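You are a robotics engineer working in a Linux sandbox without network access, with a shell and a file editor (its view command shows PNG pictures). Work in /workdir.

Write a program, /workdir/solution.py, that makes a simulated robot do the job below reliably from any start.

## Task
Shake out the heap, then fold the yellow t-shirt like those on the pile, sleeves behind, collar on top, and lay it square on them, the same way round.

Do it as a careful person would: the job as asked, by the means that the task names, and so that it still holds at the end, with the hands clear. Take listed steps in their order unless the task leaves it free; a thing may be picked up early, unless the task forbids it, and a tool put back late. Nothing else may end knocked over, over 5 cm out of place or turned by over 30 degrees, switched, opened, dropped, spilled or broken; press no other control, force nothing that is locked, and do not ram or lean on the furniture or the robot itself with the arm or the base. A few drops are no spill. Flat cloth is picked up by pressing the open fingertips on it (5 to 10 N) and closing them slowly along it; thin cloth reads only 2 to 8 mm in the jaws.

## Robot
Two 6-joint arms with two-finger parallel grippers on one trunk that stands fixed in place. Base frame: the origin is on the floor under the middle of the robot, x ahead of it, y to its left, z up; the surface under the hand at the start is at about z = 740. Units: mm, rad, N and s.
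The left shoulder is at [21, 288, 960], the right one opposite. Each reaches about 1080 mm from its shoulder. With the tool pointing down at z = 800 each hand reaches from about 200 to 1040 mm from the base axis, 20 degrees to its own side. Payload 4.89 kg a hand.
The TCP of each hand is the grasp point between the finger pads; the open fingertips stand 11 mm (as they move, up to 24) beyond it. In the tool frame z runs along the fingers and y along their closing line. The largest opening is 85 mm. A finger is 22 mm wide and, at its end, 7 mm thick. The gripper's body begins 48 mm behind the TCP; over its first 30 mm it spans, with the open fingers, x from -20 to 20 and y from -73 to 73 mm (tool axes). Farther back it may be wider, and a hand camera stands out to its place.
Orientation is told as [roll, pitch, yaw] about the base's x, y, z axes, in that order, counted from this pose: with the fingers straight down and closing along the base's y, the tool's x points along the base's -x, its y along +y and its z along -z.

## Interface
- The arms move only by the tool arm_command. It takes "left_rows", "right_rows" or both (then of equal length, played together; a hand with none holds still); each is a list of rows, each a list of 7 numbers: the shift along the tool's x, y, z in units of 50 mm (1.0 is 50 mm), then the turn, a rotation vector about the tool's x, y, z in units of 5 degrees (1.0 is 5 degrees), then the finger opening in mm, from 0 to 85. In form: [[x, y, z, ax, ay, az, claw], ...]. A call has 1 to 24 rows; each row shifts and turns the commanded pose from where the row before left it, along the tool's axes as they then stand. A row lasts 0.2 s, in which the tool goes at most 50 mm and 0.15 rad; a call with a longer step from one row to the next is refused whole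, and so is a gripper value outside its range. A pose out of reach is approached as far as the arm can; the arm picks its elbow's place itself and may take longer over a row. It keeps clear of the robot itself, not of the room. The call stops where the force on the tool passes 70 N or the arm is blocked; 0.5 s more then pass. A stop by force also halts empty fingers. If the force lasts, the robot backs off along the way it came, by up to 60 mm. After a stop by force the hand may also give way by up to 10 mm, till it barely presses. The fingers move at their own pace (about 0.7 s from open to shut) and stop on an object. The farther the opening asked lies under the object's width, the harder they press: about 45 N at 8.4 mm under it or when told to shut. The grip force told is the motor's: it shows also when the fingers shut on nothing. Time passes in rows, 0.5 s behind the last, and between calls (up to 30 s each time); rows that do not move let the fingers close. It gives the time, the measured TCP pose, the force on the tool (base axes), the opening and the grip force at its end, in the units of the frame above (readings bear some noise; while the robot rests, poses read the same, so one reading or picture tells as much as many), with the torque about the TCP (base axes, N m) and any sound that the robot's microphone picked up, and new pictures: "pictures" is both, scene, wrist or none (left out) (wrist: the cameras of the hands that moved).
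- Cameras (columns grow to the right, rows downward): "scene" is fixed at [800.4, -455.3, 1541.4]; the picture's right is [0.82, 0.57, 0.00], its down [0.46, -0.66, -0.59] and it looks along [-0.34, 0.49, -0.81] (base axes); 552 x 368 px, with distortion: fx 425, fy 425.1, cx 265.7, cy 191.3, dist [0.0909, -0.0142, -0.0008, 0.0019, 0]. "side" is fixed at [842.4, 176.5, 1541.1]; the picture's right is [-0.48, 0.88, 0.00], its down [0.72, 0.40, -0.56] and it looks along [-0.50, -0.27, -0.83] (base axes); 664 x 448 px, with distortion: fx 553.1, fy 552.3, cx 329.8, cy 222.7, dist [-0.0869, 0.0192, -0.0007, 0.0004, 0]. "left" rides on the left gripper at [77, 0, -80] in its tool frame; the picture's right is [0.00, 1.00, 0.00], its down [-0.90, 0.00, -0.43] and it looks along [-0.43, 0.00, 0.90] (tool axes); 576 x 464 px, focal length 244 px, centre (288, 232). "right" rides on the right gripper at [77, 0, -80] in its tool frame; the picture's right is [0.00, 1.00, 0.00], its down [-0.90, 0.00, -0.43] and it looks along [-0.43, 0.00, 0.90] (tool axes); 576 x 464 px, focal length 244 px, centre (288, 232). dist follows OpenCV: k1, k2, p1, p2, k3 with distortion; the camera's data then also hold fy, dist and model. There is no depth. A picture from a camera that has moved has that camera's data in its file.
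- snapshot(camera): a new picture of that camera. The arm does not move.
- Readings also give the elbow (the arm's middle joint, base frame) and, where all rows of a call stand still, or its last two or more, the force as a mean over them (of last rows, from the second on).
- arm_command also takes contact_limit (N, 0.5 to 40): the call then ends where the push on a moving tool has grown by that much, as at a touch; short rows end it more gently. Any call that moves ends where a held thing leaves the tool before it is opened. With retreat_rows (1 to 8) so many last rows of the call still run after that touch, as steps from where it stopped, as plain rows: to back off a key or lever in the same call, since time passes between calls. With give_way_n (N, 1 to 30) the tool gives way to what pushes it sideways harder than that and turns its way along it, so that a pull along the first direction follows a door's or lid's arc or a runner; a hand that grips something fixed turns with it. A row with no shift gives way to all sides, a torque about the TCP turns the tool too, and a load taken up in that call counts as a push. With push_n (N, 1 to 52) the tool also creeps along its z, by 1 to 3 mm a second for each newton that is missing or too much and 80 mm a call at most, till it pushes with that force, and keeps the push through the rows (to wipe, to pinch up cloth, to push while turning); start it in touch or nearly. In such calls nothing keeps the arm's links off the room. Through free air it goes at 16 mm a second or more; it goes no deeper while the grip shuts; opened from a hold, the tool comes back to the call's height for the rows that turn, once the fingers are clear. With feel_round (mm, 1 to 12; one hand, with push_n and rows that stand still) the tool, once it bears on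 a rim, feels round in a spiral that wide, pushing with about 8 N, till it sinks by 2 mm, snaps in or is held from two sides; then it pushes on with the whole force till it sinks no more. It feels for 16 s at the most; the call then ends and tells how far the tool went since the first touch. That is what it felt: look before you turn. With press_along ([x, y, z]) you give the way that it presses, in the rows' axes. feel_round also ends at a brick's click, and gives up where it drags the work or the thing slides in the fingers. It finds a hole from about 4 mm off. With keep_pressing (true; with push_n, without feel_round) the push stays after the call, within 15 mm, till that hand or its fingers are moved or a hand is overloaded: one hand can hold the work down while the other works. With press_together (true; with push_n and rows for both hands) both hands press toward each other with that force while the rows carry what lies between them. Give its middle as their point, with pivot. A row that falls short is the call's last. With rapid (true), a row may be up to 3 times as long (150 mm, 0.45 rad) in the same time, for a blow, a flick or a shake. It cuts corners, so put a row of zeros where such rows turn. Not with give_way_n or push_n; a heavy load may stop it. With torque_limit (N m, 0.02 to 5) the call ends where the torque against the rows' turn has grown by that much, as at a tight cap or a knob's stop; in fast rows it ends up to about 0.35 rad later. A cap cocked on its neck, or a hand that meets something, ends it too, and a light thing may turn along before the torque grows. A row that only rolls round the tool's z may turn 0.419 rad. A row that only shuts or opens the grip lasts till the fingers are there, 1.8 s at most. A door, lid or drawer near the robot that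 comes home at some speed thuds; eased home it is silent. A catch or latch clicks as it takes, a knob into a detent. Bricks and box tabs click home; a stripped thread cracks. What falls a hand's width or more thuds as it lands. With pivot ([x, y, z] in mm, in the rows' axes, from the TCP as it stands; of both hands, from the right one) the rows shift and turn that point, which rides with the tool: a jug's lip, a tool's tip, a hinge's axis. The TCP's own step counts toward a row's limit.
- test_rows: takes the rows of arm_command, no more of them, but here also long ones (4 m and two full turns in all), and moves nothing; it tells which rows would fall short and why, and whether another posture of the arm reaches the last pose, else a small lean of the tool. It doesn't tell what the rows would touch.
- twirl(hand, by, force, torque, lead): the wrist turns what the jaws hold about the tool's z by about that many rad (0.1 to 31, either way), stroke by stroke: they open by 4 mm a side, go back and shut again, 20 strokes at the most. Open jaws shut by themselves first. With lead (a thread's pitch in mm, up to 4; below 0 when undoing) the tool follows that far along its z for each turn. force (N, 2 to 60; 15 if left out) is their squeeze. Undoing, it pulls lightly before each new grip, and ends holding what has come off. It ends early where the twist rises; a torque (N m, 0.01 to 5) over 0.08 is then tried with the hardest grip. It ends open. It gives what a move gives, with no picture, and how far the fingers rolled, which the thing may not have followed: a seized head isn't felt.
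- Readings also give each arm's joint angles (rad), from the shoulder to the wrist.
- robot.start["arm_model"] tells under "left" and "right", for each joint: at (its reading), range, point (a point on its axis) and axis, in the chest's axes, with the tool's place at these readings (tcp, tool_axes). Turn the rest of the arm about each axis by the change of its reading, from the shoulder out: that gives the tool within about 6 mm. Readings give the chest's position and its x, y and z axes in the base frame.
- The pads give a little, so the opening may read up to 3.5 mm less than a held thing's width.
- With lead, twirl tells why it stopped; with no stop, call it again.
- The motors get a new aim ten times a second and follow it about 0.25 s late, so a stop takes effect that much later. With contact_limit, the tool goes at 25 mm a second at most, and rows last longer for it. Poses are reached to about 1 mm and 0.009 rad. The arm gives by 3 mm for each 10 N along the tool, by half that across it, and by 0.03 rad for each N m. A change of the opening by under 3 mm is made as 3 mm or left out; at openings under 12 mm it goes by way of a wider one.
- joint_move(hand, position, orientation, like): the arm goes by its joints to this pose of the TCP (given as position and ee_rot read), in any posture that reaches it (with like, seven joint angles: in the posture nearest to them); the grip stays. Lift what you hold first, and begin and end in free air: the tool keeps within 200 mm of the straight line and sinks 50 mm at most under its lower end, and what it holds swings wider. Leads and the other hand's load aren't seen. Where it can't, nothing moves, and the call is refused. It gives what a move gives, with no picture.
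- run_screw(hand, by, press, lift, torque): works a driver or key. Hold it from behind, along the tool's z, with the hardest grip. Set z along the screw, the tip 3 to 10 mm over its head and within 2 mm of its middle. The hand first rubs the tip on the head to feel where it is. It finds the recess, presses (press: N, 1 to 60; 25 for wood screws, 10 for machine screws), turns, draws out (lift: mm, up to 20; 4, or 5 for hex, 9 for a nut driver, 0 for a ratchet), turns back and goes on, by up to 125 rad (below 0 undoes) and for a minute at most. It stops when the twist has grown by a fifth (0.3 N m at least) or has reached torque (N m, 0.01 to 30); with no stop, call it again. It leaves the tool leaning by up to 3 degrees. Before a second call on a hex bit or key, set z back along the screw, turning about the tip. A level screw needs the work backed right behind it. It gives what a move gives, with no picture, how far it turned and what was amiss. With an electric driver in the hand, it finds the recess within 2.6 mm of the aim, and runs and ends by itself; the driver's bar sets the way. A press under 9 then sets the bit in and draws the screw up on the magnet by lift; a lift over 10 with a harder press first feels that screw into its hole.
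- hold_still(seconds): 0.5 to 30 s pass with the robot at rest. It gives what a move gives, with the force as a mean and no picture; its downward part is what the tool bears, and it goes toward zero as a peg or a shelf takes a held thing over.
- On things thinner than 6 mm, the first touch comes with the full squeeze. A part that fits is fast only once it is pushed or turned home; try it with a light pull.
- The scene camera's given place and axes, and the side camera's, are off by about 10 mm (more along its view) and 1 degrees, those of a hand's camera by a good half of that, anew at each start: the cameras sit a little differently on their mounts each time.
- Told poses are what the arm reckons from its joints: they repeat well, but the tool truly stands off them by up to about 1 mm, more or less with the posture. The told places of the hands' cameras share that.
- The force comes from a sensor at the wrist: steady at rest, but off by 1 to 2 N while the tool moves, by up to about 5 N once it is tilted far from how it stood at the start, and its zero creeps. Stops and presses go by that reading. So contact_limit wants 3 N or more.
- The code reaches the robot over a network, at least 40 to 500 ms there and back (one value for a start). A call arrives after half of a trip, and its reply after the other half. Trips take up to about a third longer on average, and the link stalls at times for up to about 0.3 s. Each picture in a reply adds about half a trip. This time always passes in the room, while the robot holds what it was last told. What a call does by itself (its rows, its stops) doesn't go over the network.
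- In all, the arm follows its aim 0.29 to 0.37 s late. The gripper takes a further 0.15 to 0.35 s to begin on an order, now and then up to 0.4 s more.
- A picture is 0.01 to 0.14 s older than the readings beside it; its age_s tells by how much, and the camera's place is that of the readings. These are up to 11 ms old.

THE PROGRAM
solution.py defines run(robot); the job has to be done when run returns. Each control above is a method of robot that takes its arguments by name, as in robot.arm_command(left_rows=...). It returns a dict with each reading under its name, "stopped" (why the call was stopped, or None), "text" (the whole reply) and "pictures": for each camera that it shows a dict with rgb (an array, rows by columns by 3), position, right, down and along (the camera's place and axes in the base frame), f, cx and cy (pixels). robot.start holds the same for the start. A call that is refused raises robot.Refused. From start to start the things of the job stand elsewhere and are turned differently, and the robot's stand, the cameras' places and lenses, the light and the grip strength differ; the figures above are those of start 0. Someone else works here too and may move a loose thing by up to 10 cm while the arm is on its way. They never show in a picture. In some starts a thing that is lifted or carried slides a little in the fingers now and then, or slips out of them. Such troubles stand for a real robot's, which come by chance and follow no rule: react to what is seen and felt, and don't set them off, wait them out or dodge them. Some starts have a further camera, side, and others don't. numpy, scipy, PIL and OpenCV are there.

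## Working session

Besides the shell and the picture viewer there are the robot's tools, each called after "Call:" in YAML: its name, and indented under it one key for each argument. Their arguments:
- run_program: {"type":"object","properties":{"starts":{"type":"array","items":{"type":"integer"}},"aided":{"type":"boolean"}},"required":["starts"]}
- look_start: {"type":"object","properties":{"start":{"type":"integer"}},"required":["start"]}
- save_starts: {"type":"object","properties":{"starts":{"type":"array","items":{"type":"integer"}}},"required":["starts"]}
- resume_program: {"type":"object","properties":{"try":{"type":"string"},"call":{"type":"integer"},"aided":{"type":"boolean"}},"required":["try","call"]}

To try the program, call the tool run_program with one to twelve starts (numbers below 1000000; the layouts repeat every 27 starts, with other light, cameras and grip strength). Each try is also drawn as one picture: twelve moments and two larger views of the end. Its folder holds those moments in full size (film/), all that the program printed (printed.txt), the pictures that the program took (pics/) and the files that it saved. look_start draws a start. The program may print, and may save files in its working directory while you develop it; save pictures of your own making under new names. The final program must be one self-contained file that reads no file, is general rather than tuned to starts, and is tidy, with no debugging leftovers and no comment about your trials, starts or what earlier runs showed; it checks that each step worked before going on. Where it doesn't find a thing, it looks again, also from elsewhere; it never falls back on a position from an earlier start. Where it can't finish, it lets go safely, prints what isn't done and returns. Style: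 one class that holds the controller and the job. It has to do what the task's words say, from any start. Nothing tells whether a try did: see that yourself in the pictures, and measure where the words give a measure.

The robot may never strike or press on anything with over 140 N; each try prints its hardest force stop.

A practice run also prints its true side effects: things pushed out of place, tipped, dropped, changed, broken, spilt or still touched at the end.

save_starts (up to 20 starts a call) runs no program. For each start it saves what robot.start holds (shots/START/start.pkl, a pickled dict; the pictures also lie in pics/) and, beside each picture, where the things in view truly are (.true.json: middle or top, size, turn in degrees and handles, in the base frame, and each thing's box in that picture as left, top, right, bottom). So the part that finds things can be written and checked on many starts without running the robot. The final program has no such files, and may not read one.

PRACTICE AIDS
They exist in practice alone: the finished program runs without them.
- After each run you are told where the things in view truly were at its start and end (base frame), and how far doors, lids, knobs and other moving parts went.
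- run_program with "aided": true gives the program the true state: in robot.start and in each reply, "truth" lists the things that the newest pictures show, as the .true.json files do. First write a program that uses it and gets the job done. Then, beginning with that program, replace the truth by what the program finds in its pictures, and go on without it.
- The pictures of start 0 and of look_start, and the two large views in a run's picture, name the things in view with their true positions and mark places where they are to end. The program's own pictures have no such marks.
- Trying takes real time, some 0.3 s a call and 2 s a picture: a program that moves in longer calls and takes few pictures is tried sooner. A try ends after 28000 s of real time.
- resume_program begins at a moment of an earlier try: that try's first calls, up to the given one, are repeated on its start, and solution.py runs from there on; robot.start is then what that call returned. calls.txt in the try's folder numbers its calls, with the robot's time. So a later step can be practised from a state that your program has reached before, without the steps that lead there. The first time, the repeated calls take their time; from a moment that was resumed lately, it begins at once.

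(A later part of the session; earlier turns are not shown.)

Call:
run_program:
  starts: [542,544,549,558,559,561,540,545,553,554,557,566]
  aided: true

```text
start 542: the program ran to its end; ended at 546 s after 251 calls; force stops 1, the hardest at 70 N; side effects: none; picture: runs/044_start542/film.png
truly, at the start (base frame, mm): yellow tie-dyed t-shirt middle [561.0, 484.0, 774.0], its own corners (two of the hem, then the upper outer ends) [[552.0, 564.0, 742.0], [564.0, 492.0, 741.0], [464.0, 434.0, 741.0], [636.0, 539.0, 741.0]], the middle of its top edge [538.0, 396.0, 748.0], 20% lying open
truly, at the end (base frame, mm): yellow tie-dyed t-shirt middle [588.0, 368.0, 748.0], its own corners (two of the hem, then the upper outer ends) [[792.0, 265.0, 756.0], [748.0, 236.0, 752.0], [526.0, 410.0, 754.0], [545.0, 457.0, 773.0]], the middle of its top edge [419.0, 470.0, 742.0], 52% lying open; folded blue t-shirt middle [971.0, 326.0, 771.0], turned -1.0 degrees; folded pink t-shirt middle [972.0, 333.0, 750.0], turned -2.0 degrees
Starting over: the shirt would not lie flat
Not done: stopped in row 8 (left hand): the force on the tool passed its limit at 70 N (the readings are from after the stop) (hand on the other arm); the commanded pose is now the measured one

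start 544: the program ran to its end; ended at 441 s after 191 calls; force stops 0; side effects: none; picture: runs/044_start544/film.png
truly, at the start (base frame, mm): yellow tie-dyed t-shirt middle [709.0, 17.0, 774.0], its own corners (two of the hem, then the upper outer ends) [[762.0, 77.0, 742.0], [718.0, 20.0, 741.0], [607.0, 55.0, 741.0], [801.0, -2.0, 741.0]], the middle of its top edge [629.0, -25.0, 748.0], 20% lying open
truly, at the end (base frame, mm): yellow tie-dyed t-shirt middle [796.0, -109.0, 746.0], its own corners (two of the hem, then the upper outer ends) [[732.0, -340.0, 742.0], [546.0, -85.0, 748.0], [774.0, 130.0, 751.0], [988.0, -252.0, 745.0]], the middle of its top edge [775.0, -107.0, 746.0], 70% lying open; folded blue t-shirt middle [966.0, -430.0, 771.0], turned -57.0 degrees; folded pink t-shirt middle [974.0, -430.0, 750.0], turned -58.0 degrees
Starting over: the way is not clear
Not done: the way is not clear

start 549: the program ran to its end; ended at 761 s after 325 calls; force stops 0; side effects: none; picture: runs/044_start549/film.png
truly, at the start (base frame, mm): yellow tie-dyed t-shirt middle [484.0, 485.0, 774.0], its own corners (two of the hem, then the upper outer ends) [[493.0, 565.0, 742.0], [489.0, 492.0, 741.0], [378.0, 458.0, 741.0], [570.0, 523.0, 741.0]], the middle of its top edge [443.0, 404.0, 748.0], 20% lying open
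truly, at the end (base frame, mm): yellow tie-dyed t-shirt middle [524.0, 420.0, 746.0], its own corners (two of the hem, then the upper outer ends) [[442.0, 259.0, 742.0], [591.0, 241.0, 747.0], [733.0, 578.0, 742.0], [289.0, 422.0, 741.0]], the middle of its top edge [487.0, 578.0, 742.0], 79% lying open
Starting over: forced
Not done: the shirt would not lie flat

start 558: the program ran to its end; ended at 795 s after 367 calls; force stops 0; side effects: none; picture: runs/044_start558/film.png
truly, at the start (base frame, mm): yellow tie-dyed t-shirt middle [486.0, 469.0, 774.0], its own corners (two of the hem, then the upper outer ends) [[510.0, 546.0, 742.0], [492.0, 476.0, 741.0], [377.0, 464.0, 741.0], [577.0, 490.0, 741.0]], the middle of its top edge [429.0, 398.0, 748.0], 20% lying open
truly, at the end (base frame, mm): yellow tie-dyed t-shirt middle [619.0, 417.0, 751.0], its own corners (two of the hem, then the upper outer ends) [[555.0, 456.0, 749.0], [560.0, 189.0, 747.0], [494.0, 412.0, 743.0], [533.0, 584.0, 750.0]], the middle of its top edge [683.0, 569.0, 753.0], 41% lying open
Starting over: forced
Not done: the shirt would not lie flat

start 559: the program ran to its end; ended at 193 s after 118 calls; force stops 0; side effects: tee on the floor; picture: runs/044_start559/film.png
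truly, at the start (base frame, mm): yellow tie-dyed t-shirt middle [815.0, -88.0, 774.0], its own corners (two of the hem, then the upper outer ends) [[882.0, -43.0, 742.0], [824.0, -87.0, 741.0], [726.0, -24.0, 741.0], [899.0, -129.0, 741.0]], the middle of its top edge [726.0, -108.0, 748.0], 20% lying open; folded blue t-shirt middle [958.0, -506.0, 771.0], turned -28.0 degrees; folded pink t-shirt middle [959.0, -497.0, 750.0], turned -29.0 degrees
truly, at the end (base frame, mm): yellow tie-dyed t-shirt middle [369.0, -89.0, 21.0], its own corners (two of the hem, then the upper outer ends) [[439.0, -172.0, 2.0], [357.0, -85.0, 2.0], [232.0, 74.0, 5.0], [441.0, -186.0, 1.0]], the middle of its top edge [335.0, -91.0, 8.0], 28% lying open; folded blue t-shirt middle [958.0, -506.0, 771.0], turned -28.0 degrees; folded pink t-shirt middle [959.0, -497.0, 750.0], turned -29.0 degrees
Starting over: the shirt is not to be seen
Not done: the shirt is not to be seen

start 561: the program ran to its end; ended at 803 s after 362 calls; force stops 0; side effects: none; picture: runs/044_start561/film.png
truly, at the start (base frame, mm): yellow tie-dyed t-shirt middle [510.0, 443.0, 774.0], its own corners (two of the hem, then the upper outer ends) [[475.0, 516.0, 742.0], [510.0, 452.0, 741.0], [434.0, 364.0, 741.0], [563.0, 520.0, 741.0]], the middle of its top edge [517.0, 353.0, 748.0], 20% lying open
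truly, at the end (base frame, mm): yellow tie-dyed t-shirt middle [937.0, 290.0, 796.0], its own corners (two of the hem, then the upper outer ends) [[871.0, 366.0, 790.0], [972.0, 360.0, 787.0], [950.0, 320.0, 792.0], [903.0, 262.0, 798.0]], the middle of its top edge [897.0, 406.0, 783.0], 30% lying open
Starting over: forced

start 540: the program ran to its end; ended at 452 s after 236 calls; force stops 0; side effects: none; picture: runs/044_start540/film.png
truly, at the start (base frame, mm): yellow tie-dyed t-shirt middle [654.0, -61.0, 774.0], its own corners (two of the hem, then the upper outer ends) [[732.0, -81.0, 742.0], [661.0, -67.0, 741.0], [642.0, 48.0, 741.0], [680.0, -151.0, 741.0]], the middle of its top edge [580.0, -9.0, 748.0], 20% lying open; folded blue t-shirt middle [402.0, -517.0, 771.0], turned -105.0 degrees; folded pink t-shirt middle [407.0, -520.0, 750.0], turned -106.0 degrees
truly, at the end (base frame, mm): yellow tie-dyed t-shirt middle [390.0, -499.0, 795.0], its own corners (two of the hem, then the upper outer ends) [[453.0, -481.0, 789.0], [436.0, -533.0, 796.0], [369.0, -587.0, 801.0], [466.0, -430.0, 790.0]], the middle of its top edge [523.0, -522.0, 781.0], 30% lying open; folded blue t-shirt middle [402.0, -517.0, 771.0], turned -105.0 degrees; folded pink t-shirt middle [407.0, -520.0, 750.0], turned -106.0 degrees
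Starting over: forced
Not done: the shirt is not to be seen

start 545: the program ran to its end; ended at 690 s after 315 calls; force stops 0; side effects: none; picture: runs/044_start545/film.png
truly, at the start (base frame, mm): yellow tie-dyed t-shirt middle [646.0, 0.0, 774.0], its own corners (two of the hem, then the upper outer ends) [[704.0, 55.0, 742.0], [655.0, 2.0, 741.0], [548.0, 46.0, 741.0], [736.0, -26.0, 741.0]], the middle of its top edge [563.0, -36.0, 748.0], 20% lying open
truly, at the end (base frame, mm): yellow tie-dyed t-shirt middle [847.0, -425.0, 795.0], its own corners (two of the hem, then the upper outer ends) [[837.0, -334.0, 789.0], [887.0, -402.0, 788.0], [908.0, -407.0, 787.0], [819.0, -397.0, 804.0]], the middle of its top edge [907.0, -315.0, 780.0], 31% lying open
Starting over: forced

start 553: the program ran to its end; ended at 865 s after 389 calls; force stops 0; side effects: none; picture: runs/044_start553/film.png
truly, at the start (base frame, mm): yellow tie-dyed t-shirt middle [527.0, 395.0, 774.0], its own corners (two of the hem, then the upper outer ends) [[607.0, 391.0, 742.0], [534.0, 390.0, 741.0], [493.0, 499.0, 741.0], [570.0, 312.0, 741.0]], the middle of its top edge [443.0, 431.0, 748.0], 20% lying open; folded blue t-shirt middle [345.0, -94.0, 771.0], turned -85.0 degrees; folded pink t-shirt middle [354.0, -89.0, 750.0], turned -86.0 degrees
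truly, at the end (base frame, mm): yellow tie-dyed t-shirt middle [334.0, -92.0, 795.0], its own corners (two of the hem, then the upper outer ends) [[387.0, -57.0, 789.0], [417.0, -133.0, 793.0], [348.0, -137.0, 794.0], [350.0, -18.0, 792.0]], the middle of its top edge [461.0, -77.0, 782.0], 31% lying open
Starting over: forced

start 554: the program ran to its end; ended at 432 s after 222 calls; force stops 0; side effects: none; picture: runs/044_start554/film.png
truly, at the start (base frame, mm): yellow tie-dyed t-shirt middle [716.0, 30.0, 774.0], its own corners (two of the hem, then the upper outer ends) [[763.0, 95.0, 742.0], [724.0, 34.0, 741.0], [610.0, 58.0, 741.0], [809.0, 20.0, 741.0]], the middle of its top edge [640.0, -20.0, 748.0], 20% lying open
truly, at the end (base frame, mm): yellow tie-dyed t-shirt middle [891.0, -437.0, 793.0], its own corners (two of the hem, then the upper outer ends) [[927.0, -388.0, 790.0], [948.0, -440.0, 795.0], [942.0, -472.0, 799.0], [913.0, -383.0, 791.0]], the middle of its top edge [1003.0, -394.0, 767.0], 30% lying open; folded blue t-shirt middle [890.0, -437.0, 771.0], turned -63.0 degrees; folded pink t-shirt middle [896.0, -434.0, 750.0], turned -64.0 degrees
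Starting over: forced
Not done: the shirt is not to be seen

start 557: the program ran to its end; ended at 619 s after 304 calls; force stops 0; side effects: none; picture: runs/044_start557/film.png
truly, at the start (base frame, mm): yellow tie-dyed t-shirt middle [775.0, 174.0, 774.0], its own corners (two of the hem, then the upper outer ends) [[811.0, 246.0, 742.0], [782.0, 179.0, 741.0], [666.0, 187.0, 741.0], [868.0, 179.0, 741.0]], the middle of its top edge [707.0, 113.0, 748.0], 20% lying open
truly, at the end (base frame, mm): yellow tie-dyed t-shirt middle [926.0, -373.0, 793.0], its own corners (two of the hem, then the upper outer ends) [[920.0, -288.0, 790.0], [984.0, -343.0, 799.0], [991.0, -412.0, 791.0], [873.0, -298.0, 789.0]], the middle of its top edge [1012.0, -280.0, 775.0], 33% lying open
Starting over: forced
Not done: the shirt is not to be seen

start 566: the program ran to its end; ended at 421 s after 221 calls; force stops 0; side effects: none; picture: runs/044_start566/film.png
truly, at the start (base frame, mm): yellow tie-dyed t-shirt middle [811.0, -11.0, 774.0], its own corners (two of the hem, then the upper outer ends) [[887.0, -36.0, 742.0], [817.0, -18.0, 741.0], [805.0, 98.0, 741.0], [830.0, -103.0, 741.0]], the middle of its top edge [740.0, 45.0, 748.0], 20% lying open
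truly, at the end (base frame, mm): yellow tie-dyed t-shirt middle [573.0, -572.0, 794.0], its own corners (two of the hem, then the upper outer ends) [[620.0, -494.0, 793.0], [648.0, -573.0, 793.0], [577.0, -676.0, 790.0], [587.0, -521.0, 790.0]], the middle of its top edge [691.0, -523.0, 781.0], 30% lying open; folded blue t-shirt middle [587.0, -581.0, 771.0], turned -76.0 degrees; folded pink t-shirt middle [594.0, -573.0, 750.0], turned -77.0 degrees
Starting over: forced
Not done: the shirt is not to be seen
```

```bash
cd /workdir; for s in 542 544 549 558 559 561 540 545 553 554 557 566; do echo "== $s L$((s%27))"; grep -h -E "^SUM|^< \(|Trace|Error|lies_flat |< set_down False|< pinch False|END" runs/044_start$s/log.txt | grep -v "^>" | sed 's/np.float64//; s/np.True_/T/g; s/np.False_/F/g; s/False/F/g; s/True/T/g; s/array//g' | cut -c1-150 | awk '{printf "%s | ", $0} END {print ""}'; done
```

```text
== 542 L2
SUM attempt 0 | < ([F, T], F, F) (([785., 375., 160.]), (13.5)) | < lies_flat F | < ([T], F, F) (([460., 400., 350.]), (13.8)) | < lies_flat F | < ([F], T, T) (([835., 400., 180.]), (36.2)) | < set_down F | < ([F, T], F, F) None | < ([F, T], F, F) None | < ([F, T], F, F) None | < ([F, T], F, F) (([785., 375., 160.]), (13.8)) | < ([F, T], F, F) None | < ([F, T], F, F) None | < ([F, T], F, F) (([785., 375., 160.]), (11.8)) | < ([F, T], F, F) (([785., 375., 160.]), (12.2)) | < lies_flat F | < ([T], F, F) (([460., 400., 350.]), (13.1)) | < lies_flat F | SUM attempt 1 | < lies_flat F | < ([F], T, T) (([835., 400., 180.]), (35.1)) | < lies_flat T | END real 2723 | 
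== 544 L4
SUM attempt 0 | < ([F, T], F, F) (([ 610., -250.,   50.]), (14.2)) | < lies_flat F | < ([T], F, F) (([860., -50., 210.]), (15.2)) | < lies_flat F | < ([F], T, T) None | < ([F], T, F) None | < ([F], F, F) (([860., -50., 210.]), (15.7)) | < lies_flat F | < ([F], T, T) None | < ([F], T, F) None | < ([F], F, F) (([860., -50., 210.]), (16.4)) | < lies_flat F | < ([F], T, T) None | < ([F], T, F) None | < ([F], F, F) (([860., -50., 210.]), (16.5)) | < lies_flat F | < ([F], T, T) None | < ([F], T, F) None | < ([F], F, F) (([860., -50., 210.]), (15.4)) | < lies_flat F | < ([F], T, T) None | < ([F], T, F) None | < ([F], F, F) (([ 610., -250.,   40.]), (19.3)) | SUM attempt 1 | < lies_flat F | < ([F], T, T) None | < ([F], T, F) None | < ([F], F, F) (([ 610., -250.,   40.]), (19.4)) | END real 2243 | 
== 549 L9
SUM attempt 0 | < ([F, T], F, F) (([685., 400., 170.]), (12.4)) | < lies_flat F | < ([T], F, F) (([360., 425., 350.]), (11.2)) | < lies_flat F | < ([F], T, T) (([760., 375., 170.]), (22.6)) | < lies_flat T | SUM packet [211.9 183.1] [[212, -91], [213, 81], [0, 98], [-1, -91]] 777.0 T | SUM stacking 9.4  ('left', -1, -0.6, 1) lean 0.8 far 349 push 13 spin 107 | SUM seen T (([ 17.7, 234.9, -97.8,  99.8]), ([222.6, 186.7]), T) | SUM end box [[12, 77], [15, -97], [221, -101], [221, 94]] neck [231. -15.] top 820.0 open 0.29 blue moved 0.0 | SUM attempt 1 | < ([F], F, F) (([510., 500., 270.]), (9.0)) | < ([F, T], F, F) (([710., 400., 170.]), (10.6)) | < ([F, T], F, F) (([710., 400., 160.]), (10.7)) | < ([F, T], F, F) (([685., 400., 170.]), (10.7)) | < ([F, T], F, F) (([685., 400., 170.]), (10.9)) | < ([F, T], F, F) (([685., 400., 170.]), (10.8)) | < ([F, T], F, F) (([685., 400., 170.]), (10.8)) | < ([F, T], F, F) (([685., 400., 170.]), (10.9)) | END real 4295 | 
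== 558 L18
SUM attempt 0 | < ([F, T], F, F) (([685., 400., 170.]), (12.5)) | < lies_flat F | < ([T], F, F) (([360., 425., 350.]), (11.1)) | < lies_flat F | < ([F], T, T) (([735., 400., 170.]), (44.7)) | < lies_flat T | SUM packet [218.4 196.3] [[225, -77], [215, 95], [4, 107], [8, -104]] 777.0 T | SUM stacking 8.1  ('left', -1, -0.6, 1) lean 0.7 far 351 push 26 spin 98 | SUM seen T (([ 10., 228., -98.,  94.]), ([224., 190.]), T) | SUM end box [[19, 90], [16, -103], [226, -96], [230, 95]] neck [234.   1.] top 818.0 open 0.3 blue moved 0.0 | SUM attempt 1 | < ([F], F, F) (([510., 500., 270.]), (9.0)) | < ([F, T], F, F) (([685., 400., 170.]), (10.4)) | < ([F, T], F, F) (([685., 400., 170.]), (11.3)) | < lies_flat F | < ([T], F, F) (([360., 425., 350.]), (14.9)) | < ([F, T], F, F) (([685., 400., 170.]), (10.7)) | < ([F, T], F, F) (([685., 400., 170.]), (10.8)) | < ([F, T], F, F) (([685., 400., 170.]), (10.9)) | < ([F, T], F, F) (([685., 400., 170.]), (10.8)) | END real 4533 | 
== 559 L19
SUM attempt 0 | < ([F, T], F, F) (([ 610., -325.,   50.]), (13.1)) | < set_down F | SUM attempt 1 | END real 1325 | 
== 561 L21
SUM attempt 0 | < ([F, T], F, F) (([735., 400., 170.]), (11.5)) | < lies_flat F | < ([T], F, F) (([410., 400., 350.]), (11.9)) | < lies_flat F | < ([F], T, T) (([785., 350., 170.]), (28.2)) | < lies_flat T | SUM packet [204.9 187.5] [[219, -79], [214, 84], [8, 100], [3, -97]] 782.0 T | SUM stacking 14.5  ('left', -1, -0.9, 1) lean 0.8 far 604 push 73 spin 114 | SUM seen T (([  24.9,  244.3, -105.8,   92.5]), ([230.3, 198.9]), T) | SUM end box [[48, 69], [32, -106], [244, -85], [224, 101]] neck [237.  -6.] top 825.0 open 0.28 blue moved 3.0 | SUM attempt 1 | < ([F], F, F) (([735., 400., 170.]), (10.8)) | < ([F, T], F, F) (([735., 375., 160.]), (11.4)) | < ([F, T], F,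 F) (([735., 400., 170.]), (11.5)) | < ([F, T], F, F) (([735., 400., 170.]), (11.4)) | < lies_flat F | < ([F], T, T) (([335., 400.,   0.]), (34.1)) | < lies_flat F | < ([F], F, F) (([735., 400., 170.]), (11.9)) | < lies_flat T | SUM packet [220.9 192.5] [[6, 96], [1, -91], [219, -86], [211, 90]] 785.0 T | SUM stacking 8.8  ('left', -1, -0.9, -1) lean 0.8 far 293 push 0 spin -66 | SUM seen T (([  7.2, 226.3, -91.9, 114.9]), ([223.2, 188.7]), T) | SUM end box [[8, 74], [5, -97], [220, -81], [200, 117]] neck [226.  16.] top 828.0 open 0.3 blue moved 3.0 | END real 4707 | 
== 540 L0
SUM attempt 0 | < ([F, T], F, F) (([ 485., -350.,   70.]), (2.4)) | < lies_flat F | < ([T], F, F) (([535.,  25., 270.]), (3.0)) | < lies_flat F | < ([F], T, T) (([ 385., -175.,    0.]), (4.8)) | < lies_flat T | SUM packet [230.1 180.4] [[220, 98], [-3, 88], [-2, -88], [231, -79]] 785.0 T | SUM stacking 7.6  ('right', -1, 1.5, -1) lean 0.6 far 343 push 2 spin -187 | SUM seen T (([ -4.2, 234. , -82.6, 111.8]), ([223.8, 185. ]), T) | SUM end box [[-4, -79], [228, -57], [205, 127], [-6, 89]] neck [233.  26.] top 822.0 open 0.3 blue moved 0.0 | SUM attempt 1 | < ([F], F, F) (([ 485., -350.,   70.]), (1.7)) | < pinch F | < ([F], F, F) (([ 485., -350.,   70.]), (1.7)) | < pinch F | < ([F], F, F) (([ 485., -350.,   70.]), (1.7)) | < pinch F | END real 2073 | 
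== 545 L5
SUM attempt 0 | < ([F, T], F, F) (([ 510., -225.,   50.]), (11.3)) | < lies_flat F | < ([T], F, F) (([760.,   0., 220.]), (11.3)) | < lies_flat F | < ([F], T, T) (([ 485., -225.,   40.]), (13.8)) | < lies_flat T | SUM packet [219.1 196.8] [[221, 97], [8, 100], [-3, -100], [224, -76]] 778.0 T | SUM stacking 5.0  ('right', -1, 0.3, -1) lean 0.7 far 420 push 0 spin -149 | SUM seen T (([  7.1, 222.9, -99.4, 101.3]), ([223.5, 187.9]), T) | SUM end box [[8, 97], [11, -101], [223, -84], [217, 102]] neck [229.  10.] top 822.0 open 0.31 blue moved 0.0 | SUM attempt 1 | < ([F], F, F) (([510.,  50., 320.]), (10.5)) | < ([F, T], F, F) (([ 510., -225.,   50.]), (11.3)) | < lies_flat F | < ([F], T, T) (([ 760., -250.,  130.]), (14.2)) | < lies_flat T | SUM packet [220.3 188.8] [[216, -100], [222, 76], [6, 100], [0, -88]] 776.0 T | SUM stacking 2.7  ('right', -1, 0.6, -1) lean 0.7 far 220 push 4 spin 111 | SUM seen T (([  3.7, 222.2, -99.3,  94.8]), ([223.1, 205.7]), T) | SUM end box [[14, 108], [6, -78], [213, -96], [225, 96]] neck [234.  10.] top 816.0 open 0.31 blue moved 0.0 | END real 3714 | 
== 553 L13
SUM attempt 0 | < ([F, T], F, F) (([485., 425., 270.]), (7.1)) | < lies_flat F | < ([T], F, F) (([735., 225., 170.]), (13.3)) | < lies_flat F | < ([F], T, T) (([435., 325., 330.]), (12.5)) | < lies_flat T | < set_down F | SUM packet [222.8 206.9] [[224, 89], [12, 95], [13, -82], [217, -103]] 791.0 F | SUM stacking 9.6  ('left', 1, 1.2, -1) lean 0.4 far 588 push 1 spin -131 | SUM seen F (([ -7.9, 220.9, -95.6, 115.1]), ([223.1, 185.5]), F) | SUM end box [[3, 97], [26, -74], [230, -89], [213, 111]] neck [119. 113.] top 822.0 open 0.33 blue moved 0.0 | SUM attempt 1 | < ([F], F, F) (([560., 400., 260.]), (3.2)) | < pinch F | < ([F], F, F) (([660., 275., 280.]), (4.8)) | < ([F,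 T], F, F) (([535., 450., 270.]), (6.8)) | < ([F, T], F, F) (([560., 400., 260.]), (7.0)) | < ([F, T], F, F) (([510., 450., 270.]), (7.2)) | < lies_flat F | < ([T], F, F) (([710., 200., 160.]), (12.3)) | < lies_flat F | < ([F], T, T) (([385., 225.,   0.]), (12.0)) | < lies_flat F | < ([F], F, F) (([760., 175., 160.]), (10.1)) | < lies_flat T | SUM packet [225.1 191.8] [[220, 84], [0, 102], [3, -95], [219, -98]] 778.0 T | SUM stacking 10.1  ('left', 1, 1.2, -1) lean 0.4 far 618 push 1 spin -152 | SUM seen T (([  0.9, 228.7, -98.8,  95.7]), ([224.9, 185.6]), T) | SUM end box [[3, 88], [11, -100], [226, -93], [218, 90]] neck [234.   5.] top 819.0 open 0.31 blue moved 4.0 | END real 4722 | 
== 554 L14
SUM attempt 0 | < ([F, T], F, F) (([760.,   0., 220.]), (11.2)) | < lies_flat F | < ([F], T, T) (([ 710., -275.,  100.]), (11.9)) | < lies_flat T | SUM packet [222.3 184.4] [[218, -86], [220, 91], [-1, 90], [7, -92]] 781.0 T | SUM stacking 7.4  ('right', -1, 0.9, -1) lean 0.8 far 429 push 73 spin 104 | SUM seen T (([  2.3, 228.5, -96.9,  91.7]), ([225.2, 189.5]), T) | SUM end box [[11, -89], [231, -91], [233, 99], [22, 94]] neck [237. -14.] top 815.0 open 0.31 blue moved 5.0 | SUM attempt 1 | < ([F], F, F) (([760.,   0., 220.]), (10.8)) | < pinch F | < ([F], F, F) (([760.,   0., 220.]), (10.7)) | < pinch F | < ([F], F, F) (([760.,   0., 220.]), (10.6)) | < pinch F | END real 2085 | 
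== 557 L17
SUM attempt 0 | < ([F, T], F, F) (([885.,  25., 190.]), (15.2)) | < lies_flat F | < ([T], F, F) (([ 560., -150.,   40.]), (15.7)) | < lies_flat F | < ([F], T, T) (([560.,   0.,   0.]), (21.1)) | < lies_flat F | < ([F], F, F) (([560., 125., 320.]), (17.9)) | < lies_flat F | < ([F], T, T) None | < ([F], T, F) None | < ([F], F, F) (([ 560., -150.,   40.]), (14.3)) | < lies_flat F | < ([F], T, T) (([785., 150., 240.]), (34.6)) | < lies_flat T | SUM packet [222.9 201.6] [[3, 107], [1, -99], [220, -90], [220, 92]] 777.0 T | SUM stacking 1.9  ('right', -1, 0.6, -1) lean 0.7 far 316 push 0 spin -16 | SUM seen T (([  2. , 224.8, -93.6, 107.1]), ([218.9, 185.8]), T) | SUM end box [[7, 107], [13, -96], [219, -93], [224, 99]] neck [233.   2.] top 821.0 open 0.32 blue moved 0.0 | SUM attempt 1 | < ([F], F, F) (([ 585., -150.,   50.]), (13.2)) | < pinch F | < ([F], F, F) (([ 585., -150.,   50.]), (13.2)) | < pinch F | < ([F], F, F) (([ 585., -150.,   50.]), (13.2)) | < pinch F | END real 2818 | 
== 566 L26
SUM attempt 0 | < ([F, T], F, F) (([ 635., -250.,   90.]), (3.8)) | < lies_flat F | < ([T], F, F) (([ 810., -150.,  190.]), (11.6)) | < lies_flat F | < ([F], T, T) (([ 435., -150.,    0.]), (5.6)) | < lies_flat T | SUM packet [215.2 182.9] [[213, -93], [218, 72], [-2, 89], [-6, -87]] 782.0 T | SUM stacking 2.3  ('right', -1, 0.6, -1) lean 0.8 far 368 push 0 spin -169 | SUM seen T (([  1.7, 225.5, -81. , 101.5]), ([220.2, 184.6]), T) | SUM end box [[-7, 89], [27, -88], [237, -46], [208, 121]] neck [231.  32.] top 820.0 open 0.3 blue moved 0.0 | SUM attempt 1 | < ([F], F, F) (([ 660., -275.,   90.]), (2.4)) | < pinch F | < ([F], F, F) (([ 660., -275.,   90.]), (2.4)) | < pinch F | < ([F], F, F) (([ 635., -250.,   90.]), (2.6)) | < pinch F | END real 2092 | 
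```

View /workdir/runs/044_start559/film.png

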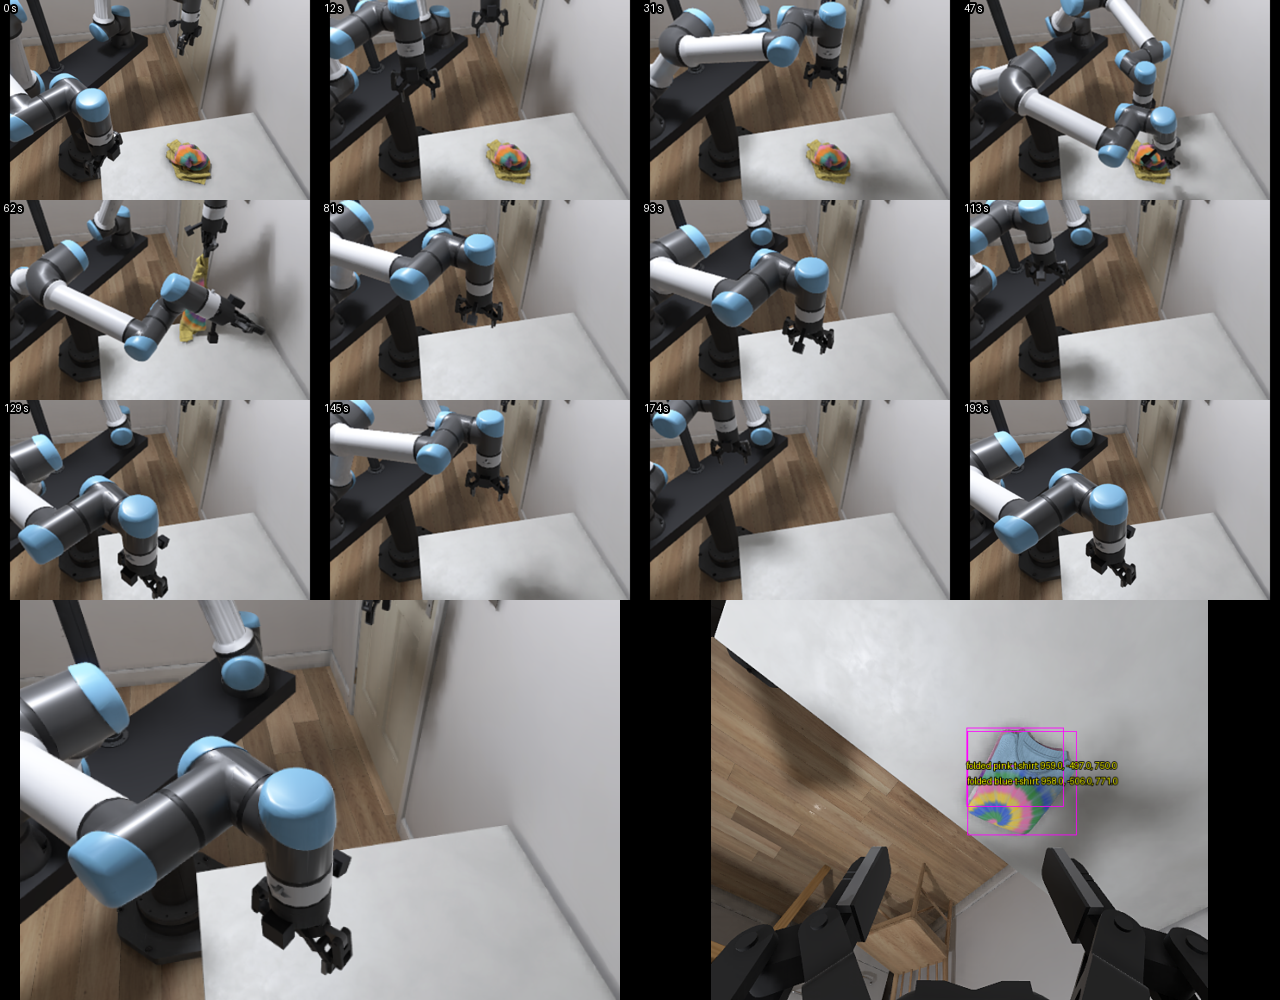

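```bash
cd /workdir; grep -v "fit" runs/044_start559/log.txt | sed -n 18,50p | cut -c1-220; echo; grep -v "fit" runs/044_start542/log.txt | tail -32 | cut -c1-240; echo; grep -n -B14 -m1 "let_go" runs/044_start544/log.txt | cut -c1-200; echo; grep -A22 "SUM attempt 1" runs/044_start540/log.txt | cut -c1-200
```

```text
> pinch (after call 28)
#29 t=47 real=7 n=12 l [729, -25, 903] g=36.4 F=1 r [905, -135, 906] g=36.1 F=1 rapid 
#30 t=49 real=7 n=5 l [730, -24, 769] g=36.7 F=1 r [906, -134, 771] g=36.1 F=1 
#31 t=55 real=89 n=4 l [730, -25, 766] g=4.5 F=7 r [907, -133, 770] g=1.1 F=7 push_n 
< pinch True
#32 t=59 real=64 n=13 l [763, 27, 1175] g=3.9 F=2 r [923, -104, 1176] g=0.0 F=0 stopped in row 13 (right hand): the held thing left the tool; the commanded pose is now the measured one
#33 t=60 real=8 n=1 l [762, 29, 1179] g=3.9 F=2 r [924, -103, 1180] g=0.0 F=1 
#34 t=62 real=20 n=9 l [733, 132, 1174] g=3.9 F=1 r [1020, -133, 1179] g=0.0 F=2 
#35 t=66 real=33 n=12 l [733, 132, 1173] g=3.9 F=2 r [1020, -134, 1178] g=0.0 F=2 rapid 
> set_down (after call 36)
#37 t=72 real=76 n=16 l [460, -193, 774] g=3.9 F=2 r [767, -449, 774] g=0.0 F=2 
#38 t=74 real=53 n=1 l [460, -193, 774] g=22.1 F=1 r [768, -449, 774] g=22.1 F=2 
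#39 t=76 real=23 n=4 l [437, -220, 771] g=22.1 F=1 r [745, -476, 770] g=22.1 F=0 
#40 t=77 real=20 n=4 l [438, -220, 905] g=22.1 F=1 r [744, -476, 904] g=22.1 F=1 
< set_down False
#41 t=81 real=37 n=13 l [429, 560, 1083] g=84.8 F=2 r [753, -236, 1135] g=84.8 F=0 rapid 
#44 t=86 real=27 n=12 l [430, 560, 1084] g=84.8 F=1 r [712, -123, 1134] g=84.8 F=0 rapid 
   T [[439, -172, 2], [357, -85, 2], [232, 74, 5], [441, -186, 1], [335, -91, 8]] box [[211, 62], [466, -208], [480, -103], [225, 90]] 62.0 0.28
#47 t=89 real=10 n=3 l [430, 560, 1084] g=84.8 F=1 r [794, -182, 1134] g=84.8 F=1 rapid 
#50 t=93 real=20 n=12 l [430, 560, 1084] g=84.8 F=1 r [823, -299, 1134] g=84.8 F=1 rapid 
   T [[439, -172, 2], [357, -85, 2], [232, 74, 5], [441, -186, 1], [335, -91, 8]] box [[211, 62], [466, -208], [480, -103], [225, 90]] 62.0 0.28
#53 t=99 real=26 n=12 l [760, 94, 1133] g=84.8 F=2 r [430, -560, 1083] g=84.8 F=1 rapid 
#56 t=103 real=24 n=12 l [802, 206, 1133] g=84.8 F=1 r [430, -560, 1084] g=84.8 F=1 rapid 
   T [[439, -172, 2], [357, -85, 2], [232, 74, 5], [441, -186, 1], [335, -91, 8]] box [[211, 62], [466, -208], [480, -103], [225, 90]] 62.0 0.28
#59 t=108 real=34 n=12 l [430, 559, 1084] g=84.8 F=1 r [376, -124, 1134] g=84.8 F=1 rapid 
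#62 t=113 real=31 n=12 l [430, 559, 1084] g=84.8 F=1 r [448, -221, 1134] g=84.8 F=2 rapid 
   T [[439, -172, 2], [357, -85, 2], [232, 74, 5], [441, -186, 1], [335, -91, 8]] box [[211, 62], [466, -208], [480, -103], [225, 90]] 62.0 0.28
#65 t=117 real=19 n=7 l [430, 560, 1085] g=84.8 F=1 r [826, -520, 1136] g=84.8 F=2 rapid 
#68 t=122 real=23 n=12 l [430, 560, 1085] g=84.8 F=1 r [832, -402, 1134] g=84.8 F=1 rapid 
   T [[439, -172, 2], [357, -85, 2], [232, 74, 5], [441, -186, 1], [335, -91, 8]] box [[211, 62], [466, -208], [480, -103], [225, 90]] 62.0 0.28
> let_go (after call 70)
#71 t=124 real=15 n=1 l [430, 560, 1085] g=84.8 F=1 r [832, -402, 1134] g=84.8 F=1 
#72 t=126 real=10 n=1 l [430, 560, 1085] g=84.8 F=1 r [832, -402, 1134] g=84.8 F=1 

#224 t=500 real=10 n=4 l [506, 386, 913] g=22.3 F=1 
< set_down True
#225 t=503 real=5 n=6 l [621, 330, 1133] g=85.3 F=1 r [430, -560, 1084] g=85.3 F=1 rapid 
#228 t=507 real=3 n=12 l [626, 448, 1134] g=85.3 F=1 r [430, -560, 1084] g=85.3 F=1 rapid 
   T [[815, 532, 755], [814, 408, 754], [533, 380, 752], [518, 426, 776], [410, 368, 742]] box [[413, 291], [838, 324], [811, 541], [418, 445]] 784.0 0.53
> fold (after call 230)
> pinch (after call 230)
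#231 t=510 real=2 n=6 l [799, 536, 904] g=36.4 F=1 r [430, -560, 1085] g=85.3 F=1 rapid 
#232 t=512 real=4 n=5 l [798, 535, 768] g=36.4 F=1 
#233 t=514 real=13 n=4 l [799, 535, 766] g=3.2 F=6 push_n 
< pinch True
> set_down (after call 233)
#234 t=516 real=13 n=6 l [802, 491, 776] g=3.2 F=1 
#235 t=517 real=11 n=1 l [801, 491, 776] g=22.3 F=1 
#236 t=519 real=10 n=4 l [804, 456, 773] g=22.3 F=1 
#237 t=520 real=9 n=4 l [804, 456, 906] g=22.3 F=1 
< set_down True
#238 t=522 real=2 n=6 l [608, 332, 1133] g=85.3 F=1 r [430, -560, 1084] g=85.3 F=1 rapid 
#241 t=526 real=3 n=12 l [616, 452, 1136] g=85.3 F=0 r [430, -560, 1084] g=85.3 F=1 rapid 
   T [[824, 468, 755], [815, 420, 754], [535, 381, 752], [520, 429, 775], [412, 366, 742]] box [[417, 289], [842, 337], [823, 509], [417, 443]] 782.0 0.51
> fold_top (after call 243)
> slide (after call 243)
#244 t=535 real=6 n=18 l [799, 421, 905] g=12.2 F=1 r [442, 366, 908] g=11.9 F=1 rapid 
#245 t=536 real=4 n=4 l [803, 422, 776] g=12.2 F=1 r [442, 370, 777] g=11.9 F=1 
#246 t=540 real=29 n=17 l [741, 245, 770] g=12.2 F=3 r [459, 477, 772] g=11.9 F=2 push_n 
#247 t=541 real=7 n=3 l [742, 247, 872] g=12.2 F=1 r [460, 477, 880] g=11.9 F=2 
#248 t=544 real=2 n=20 l [721, 284, 935] g=85.0 F=1 r [637, 197, 934] g=85.3 F=1 rapid stopped in row 8 (left hand): the force on the tool passed its limit at 70 N (the readings are from after the 
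> let_go (after call 248)
#249 t=544 real=2 n=1 l [721, 285, 936] g=85.0 F=0 r [636, 200, 934] g=85.3 F=2 
#250 t=545 real=1 n=1 l [721, 285, 936] g=85.0 F=0 r [636, 200, 934] g=85.3 F=2 
#251 t=546 real=1 n=1 l [721, 285, 936] g=85.0 F=0 r [636, 200, 934] g=85.3 F=1 
END real 2723

217-   fit 4 [672.5  14.7 -56.3] 6.6 29.1
218-< lies_flat False
219-> plan_lay (after call 161)
220-< ([np.False_], True, True) None
221-> plan_lay (after call 161)
222-< ([np.False_], True, False) None
223-> plan_lay (after call 161)
224-< ([np.False_], False, False) (array([ 610., -250.,   40.]), np.float64(19.3))
225-> shake_and_lay (after call 161)
226-> pinch (after call 161)
227-#162 t=378 real=14 n=17 l [711, -302, 904] g=35.5 F=3 r [979, -208, 907] g=36.5 F=2 rapid 
228-#163 t=380 real=4 n=5 l [713, -305, 769] g=35.5 F=2 r [983, -205, 771] g=36.5 F=1 
229-#164 t=383 real=29 n=4 l [716, -307, 768] g=2.4 F=8 r [986, -204, 768] g=5.6 F=7 push_n 
230-< pinch True
231:> let_go (after call 164)

SUM attempt 1
> clear_pile (after call 146)
#147 t=313 real=2 n=6 l [430, 560, 1084] g=85.1 F=1 r [458, -594, 1133] g=84.9 F=1 rapid 
#150 t=318 real=3 n=12 l [430, 560, 1084] g=85.1 F=1 r [490, -479, 1134] g=84.9 F=1 rapid 
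   T [[453, -481, 789], [436, -533, 796], [369, -587, 801], [467, -431, 790], [523, -522, 781]] box [[267, -563], [497, -601], [522, -418], [309, -400]] 822.0 0.3
> plan_lay (after call 152)
< ([False], False, False) (array([ 485., -350.,   70.]), np.float64(1.7))
> shake_and_lay (after call 152)
> pinch (after call 152)
#153 t=325 real=6 n=12 l [430, 560, 1084] g=85.1 F=1 r [491, -492, 903] g=36.3 F=1 rapid 
#154 t=326 real=3 n=3 r [491, -491, 830] g=36.3 F=1 
#155 t=328 real=16 n=4 r [492, -491, 820] g=0.0 F=1 push_n 
#156 t=330 real=10 n=4 r [491, -491, 832] g=36.1 F=0 
#157 t=332 real=11 n=4 r [491, -491, 824] g=0.0 F=0 push_n 
#158 t=333 real=3 n=4 r [493, -491, 832] g=36.1 F=1 
#159 t=335 real=8 n=4 r [493, -491, 825] g=0.0 F=1 push_n 
#160 t=336 real=8 n=1 r [493, -491, 825] g=36.1 F=1 
#161 t=338 real=5 n=3 r [492, -492, 906] g=36.1 F=1 
< pinch False
#162 t=340 real=1 n=3 l [430, 560, 1084] g=85.1 F=1 r [457, -596, 1135] g=85.1 F=1 rapid 
#165 t=344 real=3 n=12 l [430, 560, 1084] g=85.1 F=1 r [492, -479, 1135] g=85.1 F=1 rapid 
   T [[453, -481, 789], [436, -533, 796], [369, -587, 801], [467, -431, 790], [523, -522, 781]] box [[267, -563], [503, -596], [522, -418], [309, -399]] 822.0 0.3
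> plan_lay (after call 167)
```

```bash
cd /workdir; cat dev/rows.sh dev/mont.py; ls runs/044_start542/v*.jpg | wc -l; python3 - <<'E'
import cv2,glob,numpy as np
rows=[]
for s,a in ((542,1),(544,1),(549,11),(558,11)):
    fs=sorted(glob.glob(f'runs/044_start{s}/v*.jpg'))[a:][:12]
    ims=[cv2.resize(cv2.imread(f),(250,250)) for f in fs]
    while len(ims)<12: ims.append(np.zeros((250,250,3),'u1'))
    rows+=[np.hstack(ims[:6]),np.hstack(ims[6:])]
cv2.imwrite('tmp/v.jpg',np.vstack(rows))
E
```

```text
#!/bin/bash
# rows.sh run first last width starts... : one row of pictures per start, and the SUM lines
cd /workdir; python3 - "$@" <<'P'
import sys,glob,cv2,numpy as np; sys.path.insert(0,'dev'); from mont import mont
run,a,b,w=sys.argv[1],int(sys.argv[2]),int(sys.argv[3]),int(sys.argv[4]); rows=[]
for d in [f'runs/{run}_start{n}' for n in sys.argv[5:]] or sorted(glob.glob(f'runs/{run}_*')):
    f=sorted(glob.glob(d+'/v[0-9]*.jpg'))[a:b or None]
    if f: mont(f,'tmp/r.jpg',min(len(f),2000//w),w); rows.append(cv2.imread('tmp/r.jpg'))
W=max(r.shape[1] for r in rows); cv2.imwrite('tmp/v.jpg',np.vstack([np.pad(r,((0,3),(0,W-r.shape[1]),(0,0))) for r in rows]))
P
import sys, cv2, numpy as np, os
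def mont(files, out, cols=3, w=560):
    ims=[]
    for f in files:
        im=cv2.imread(f) if isinstance(f,str) else f
        top=isinstance(f,str) and f.endswith('.jpg')
        h=w if im.shape[0]==im.shape[1] else int(w*im.shape[0]/im.shape[1]); 
        if ims: h=ims[0].shape[0]
        s=min(w/im.shape[1],h/im.shape[0])
        im=cv2.resize(im,None,fx=s,fy=s,interpolation=cv2.INTER_AREA if s<1 else cv2.INTER_CUBIC)
        c=np.zeros((h,w,3),'u1'); c[:im.shape[0],:im.shape[1]]=im[:h,:w]
        if isinstance(f,str): cv2.putText(c,os.path.basename(f)[:-4],(4,h-6),0,0.45,(0,0,255),1)
        ims.append(c)
    cols=min(cols,len(ims))
    while len(ims)%cols: ims.append(ims[0]*0)
    cv2.imwrite(out,np.vstack([np.hstack(ims[i:i+cols]) for i in range(0,len(ims),cols)]),[cv2.IMWRITE_JPEG_QUALITY,90])
if __name__=='__main__':
    mont(sys.argv[3:],os.environ.get('O','/workdir/tmp/v.jpg'),int(sys.argv[1]),int(sys.argv[2]))
18
```

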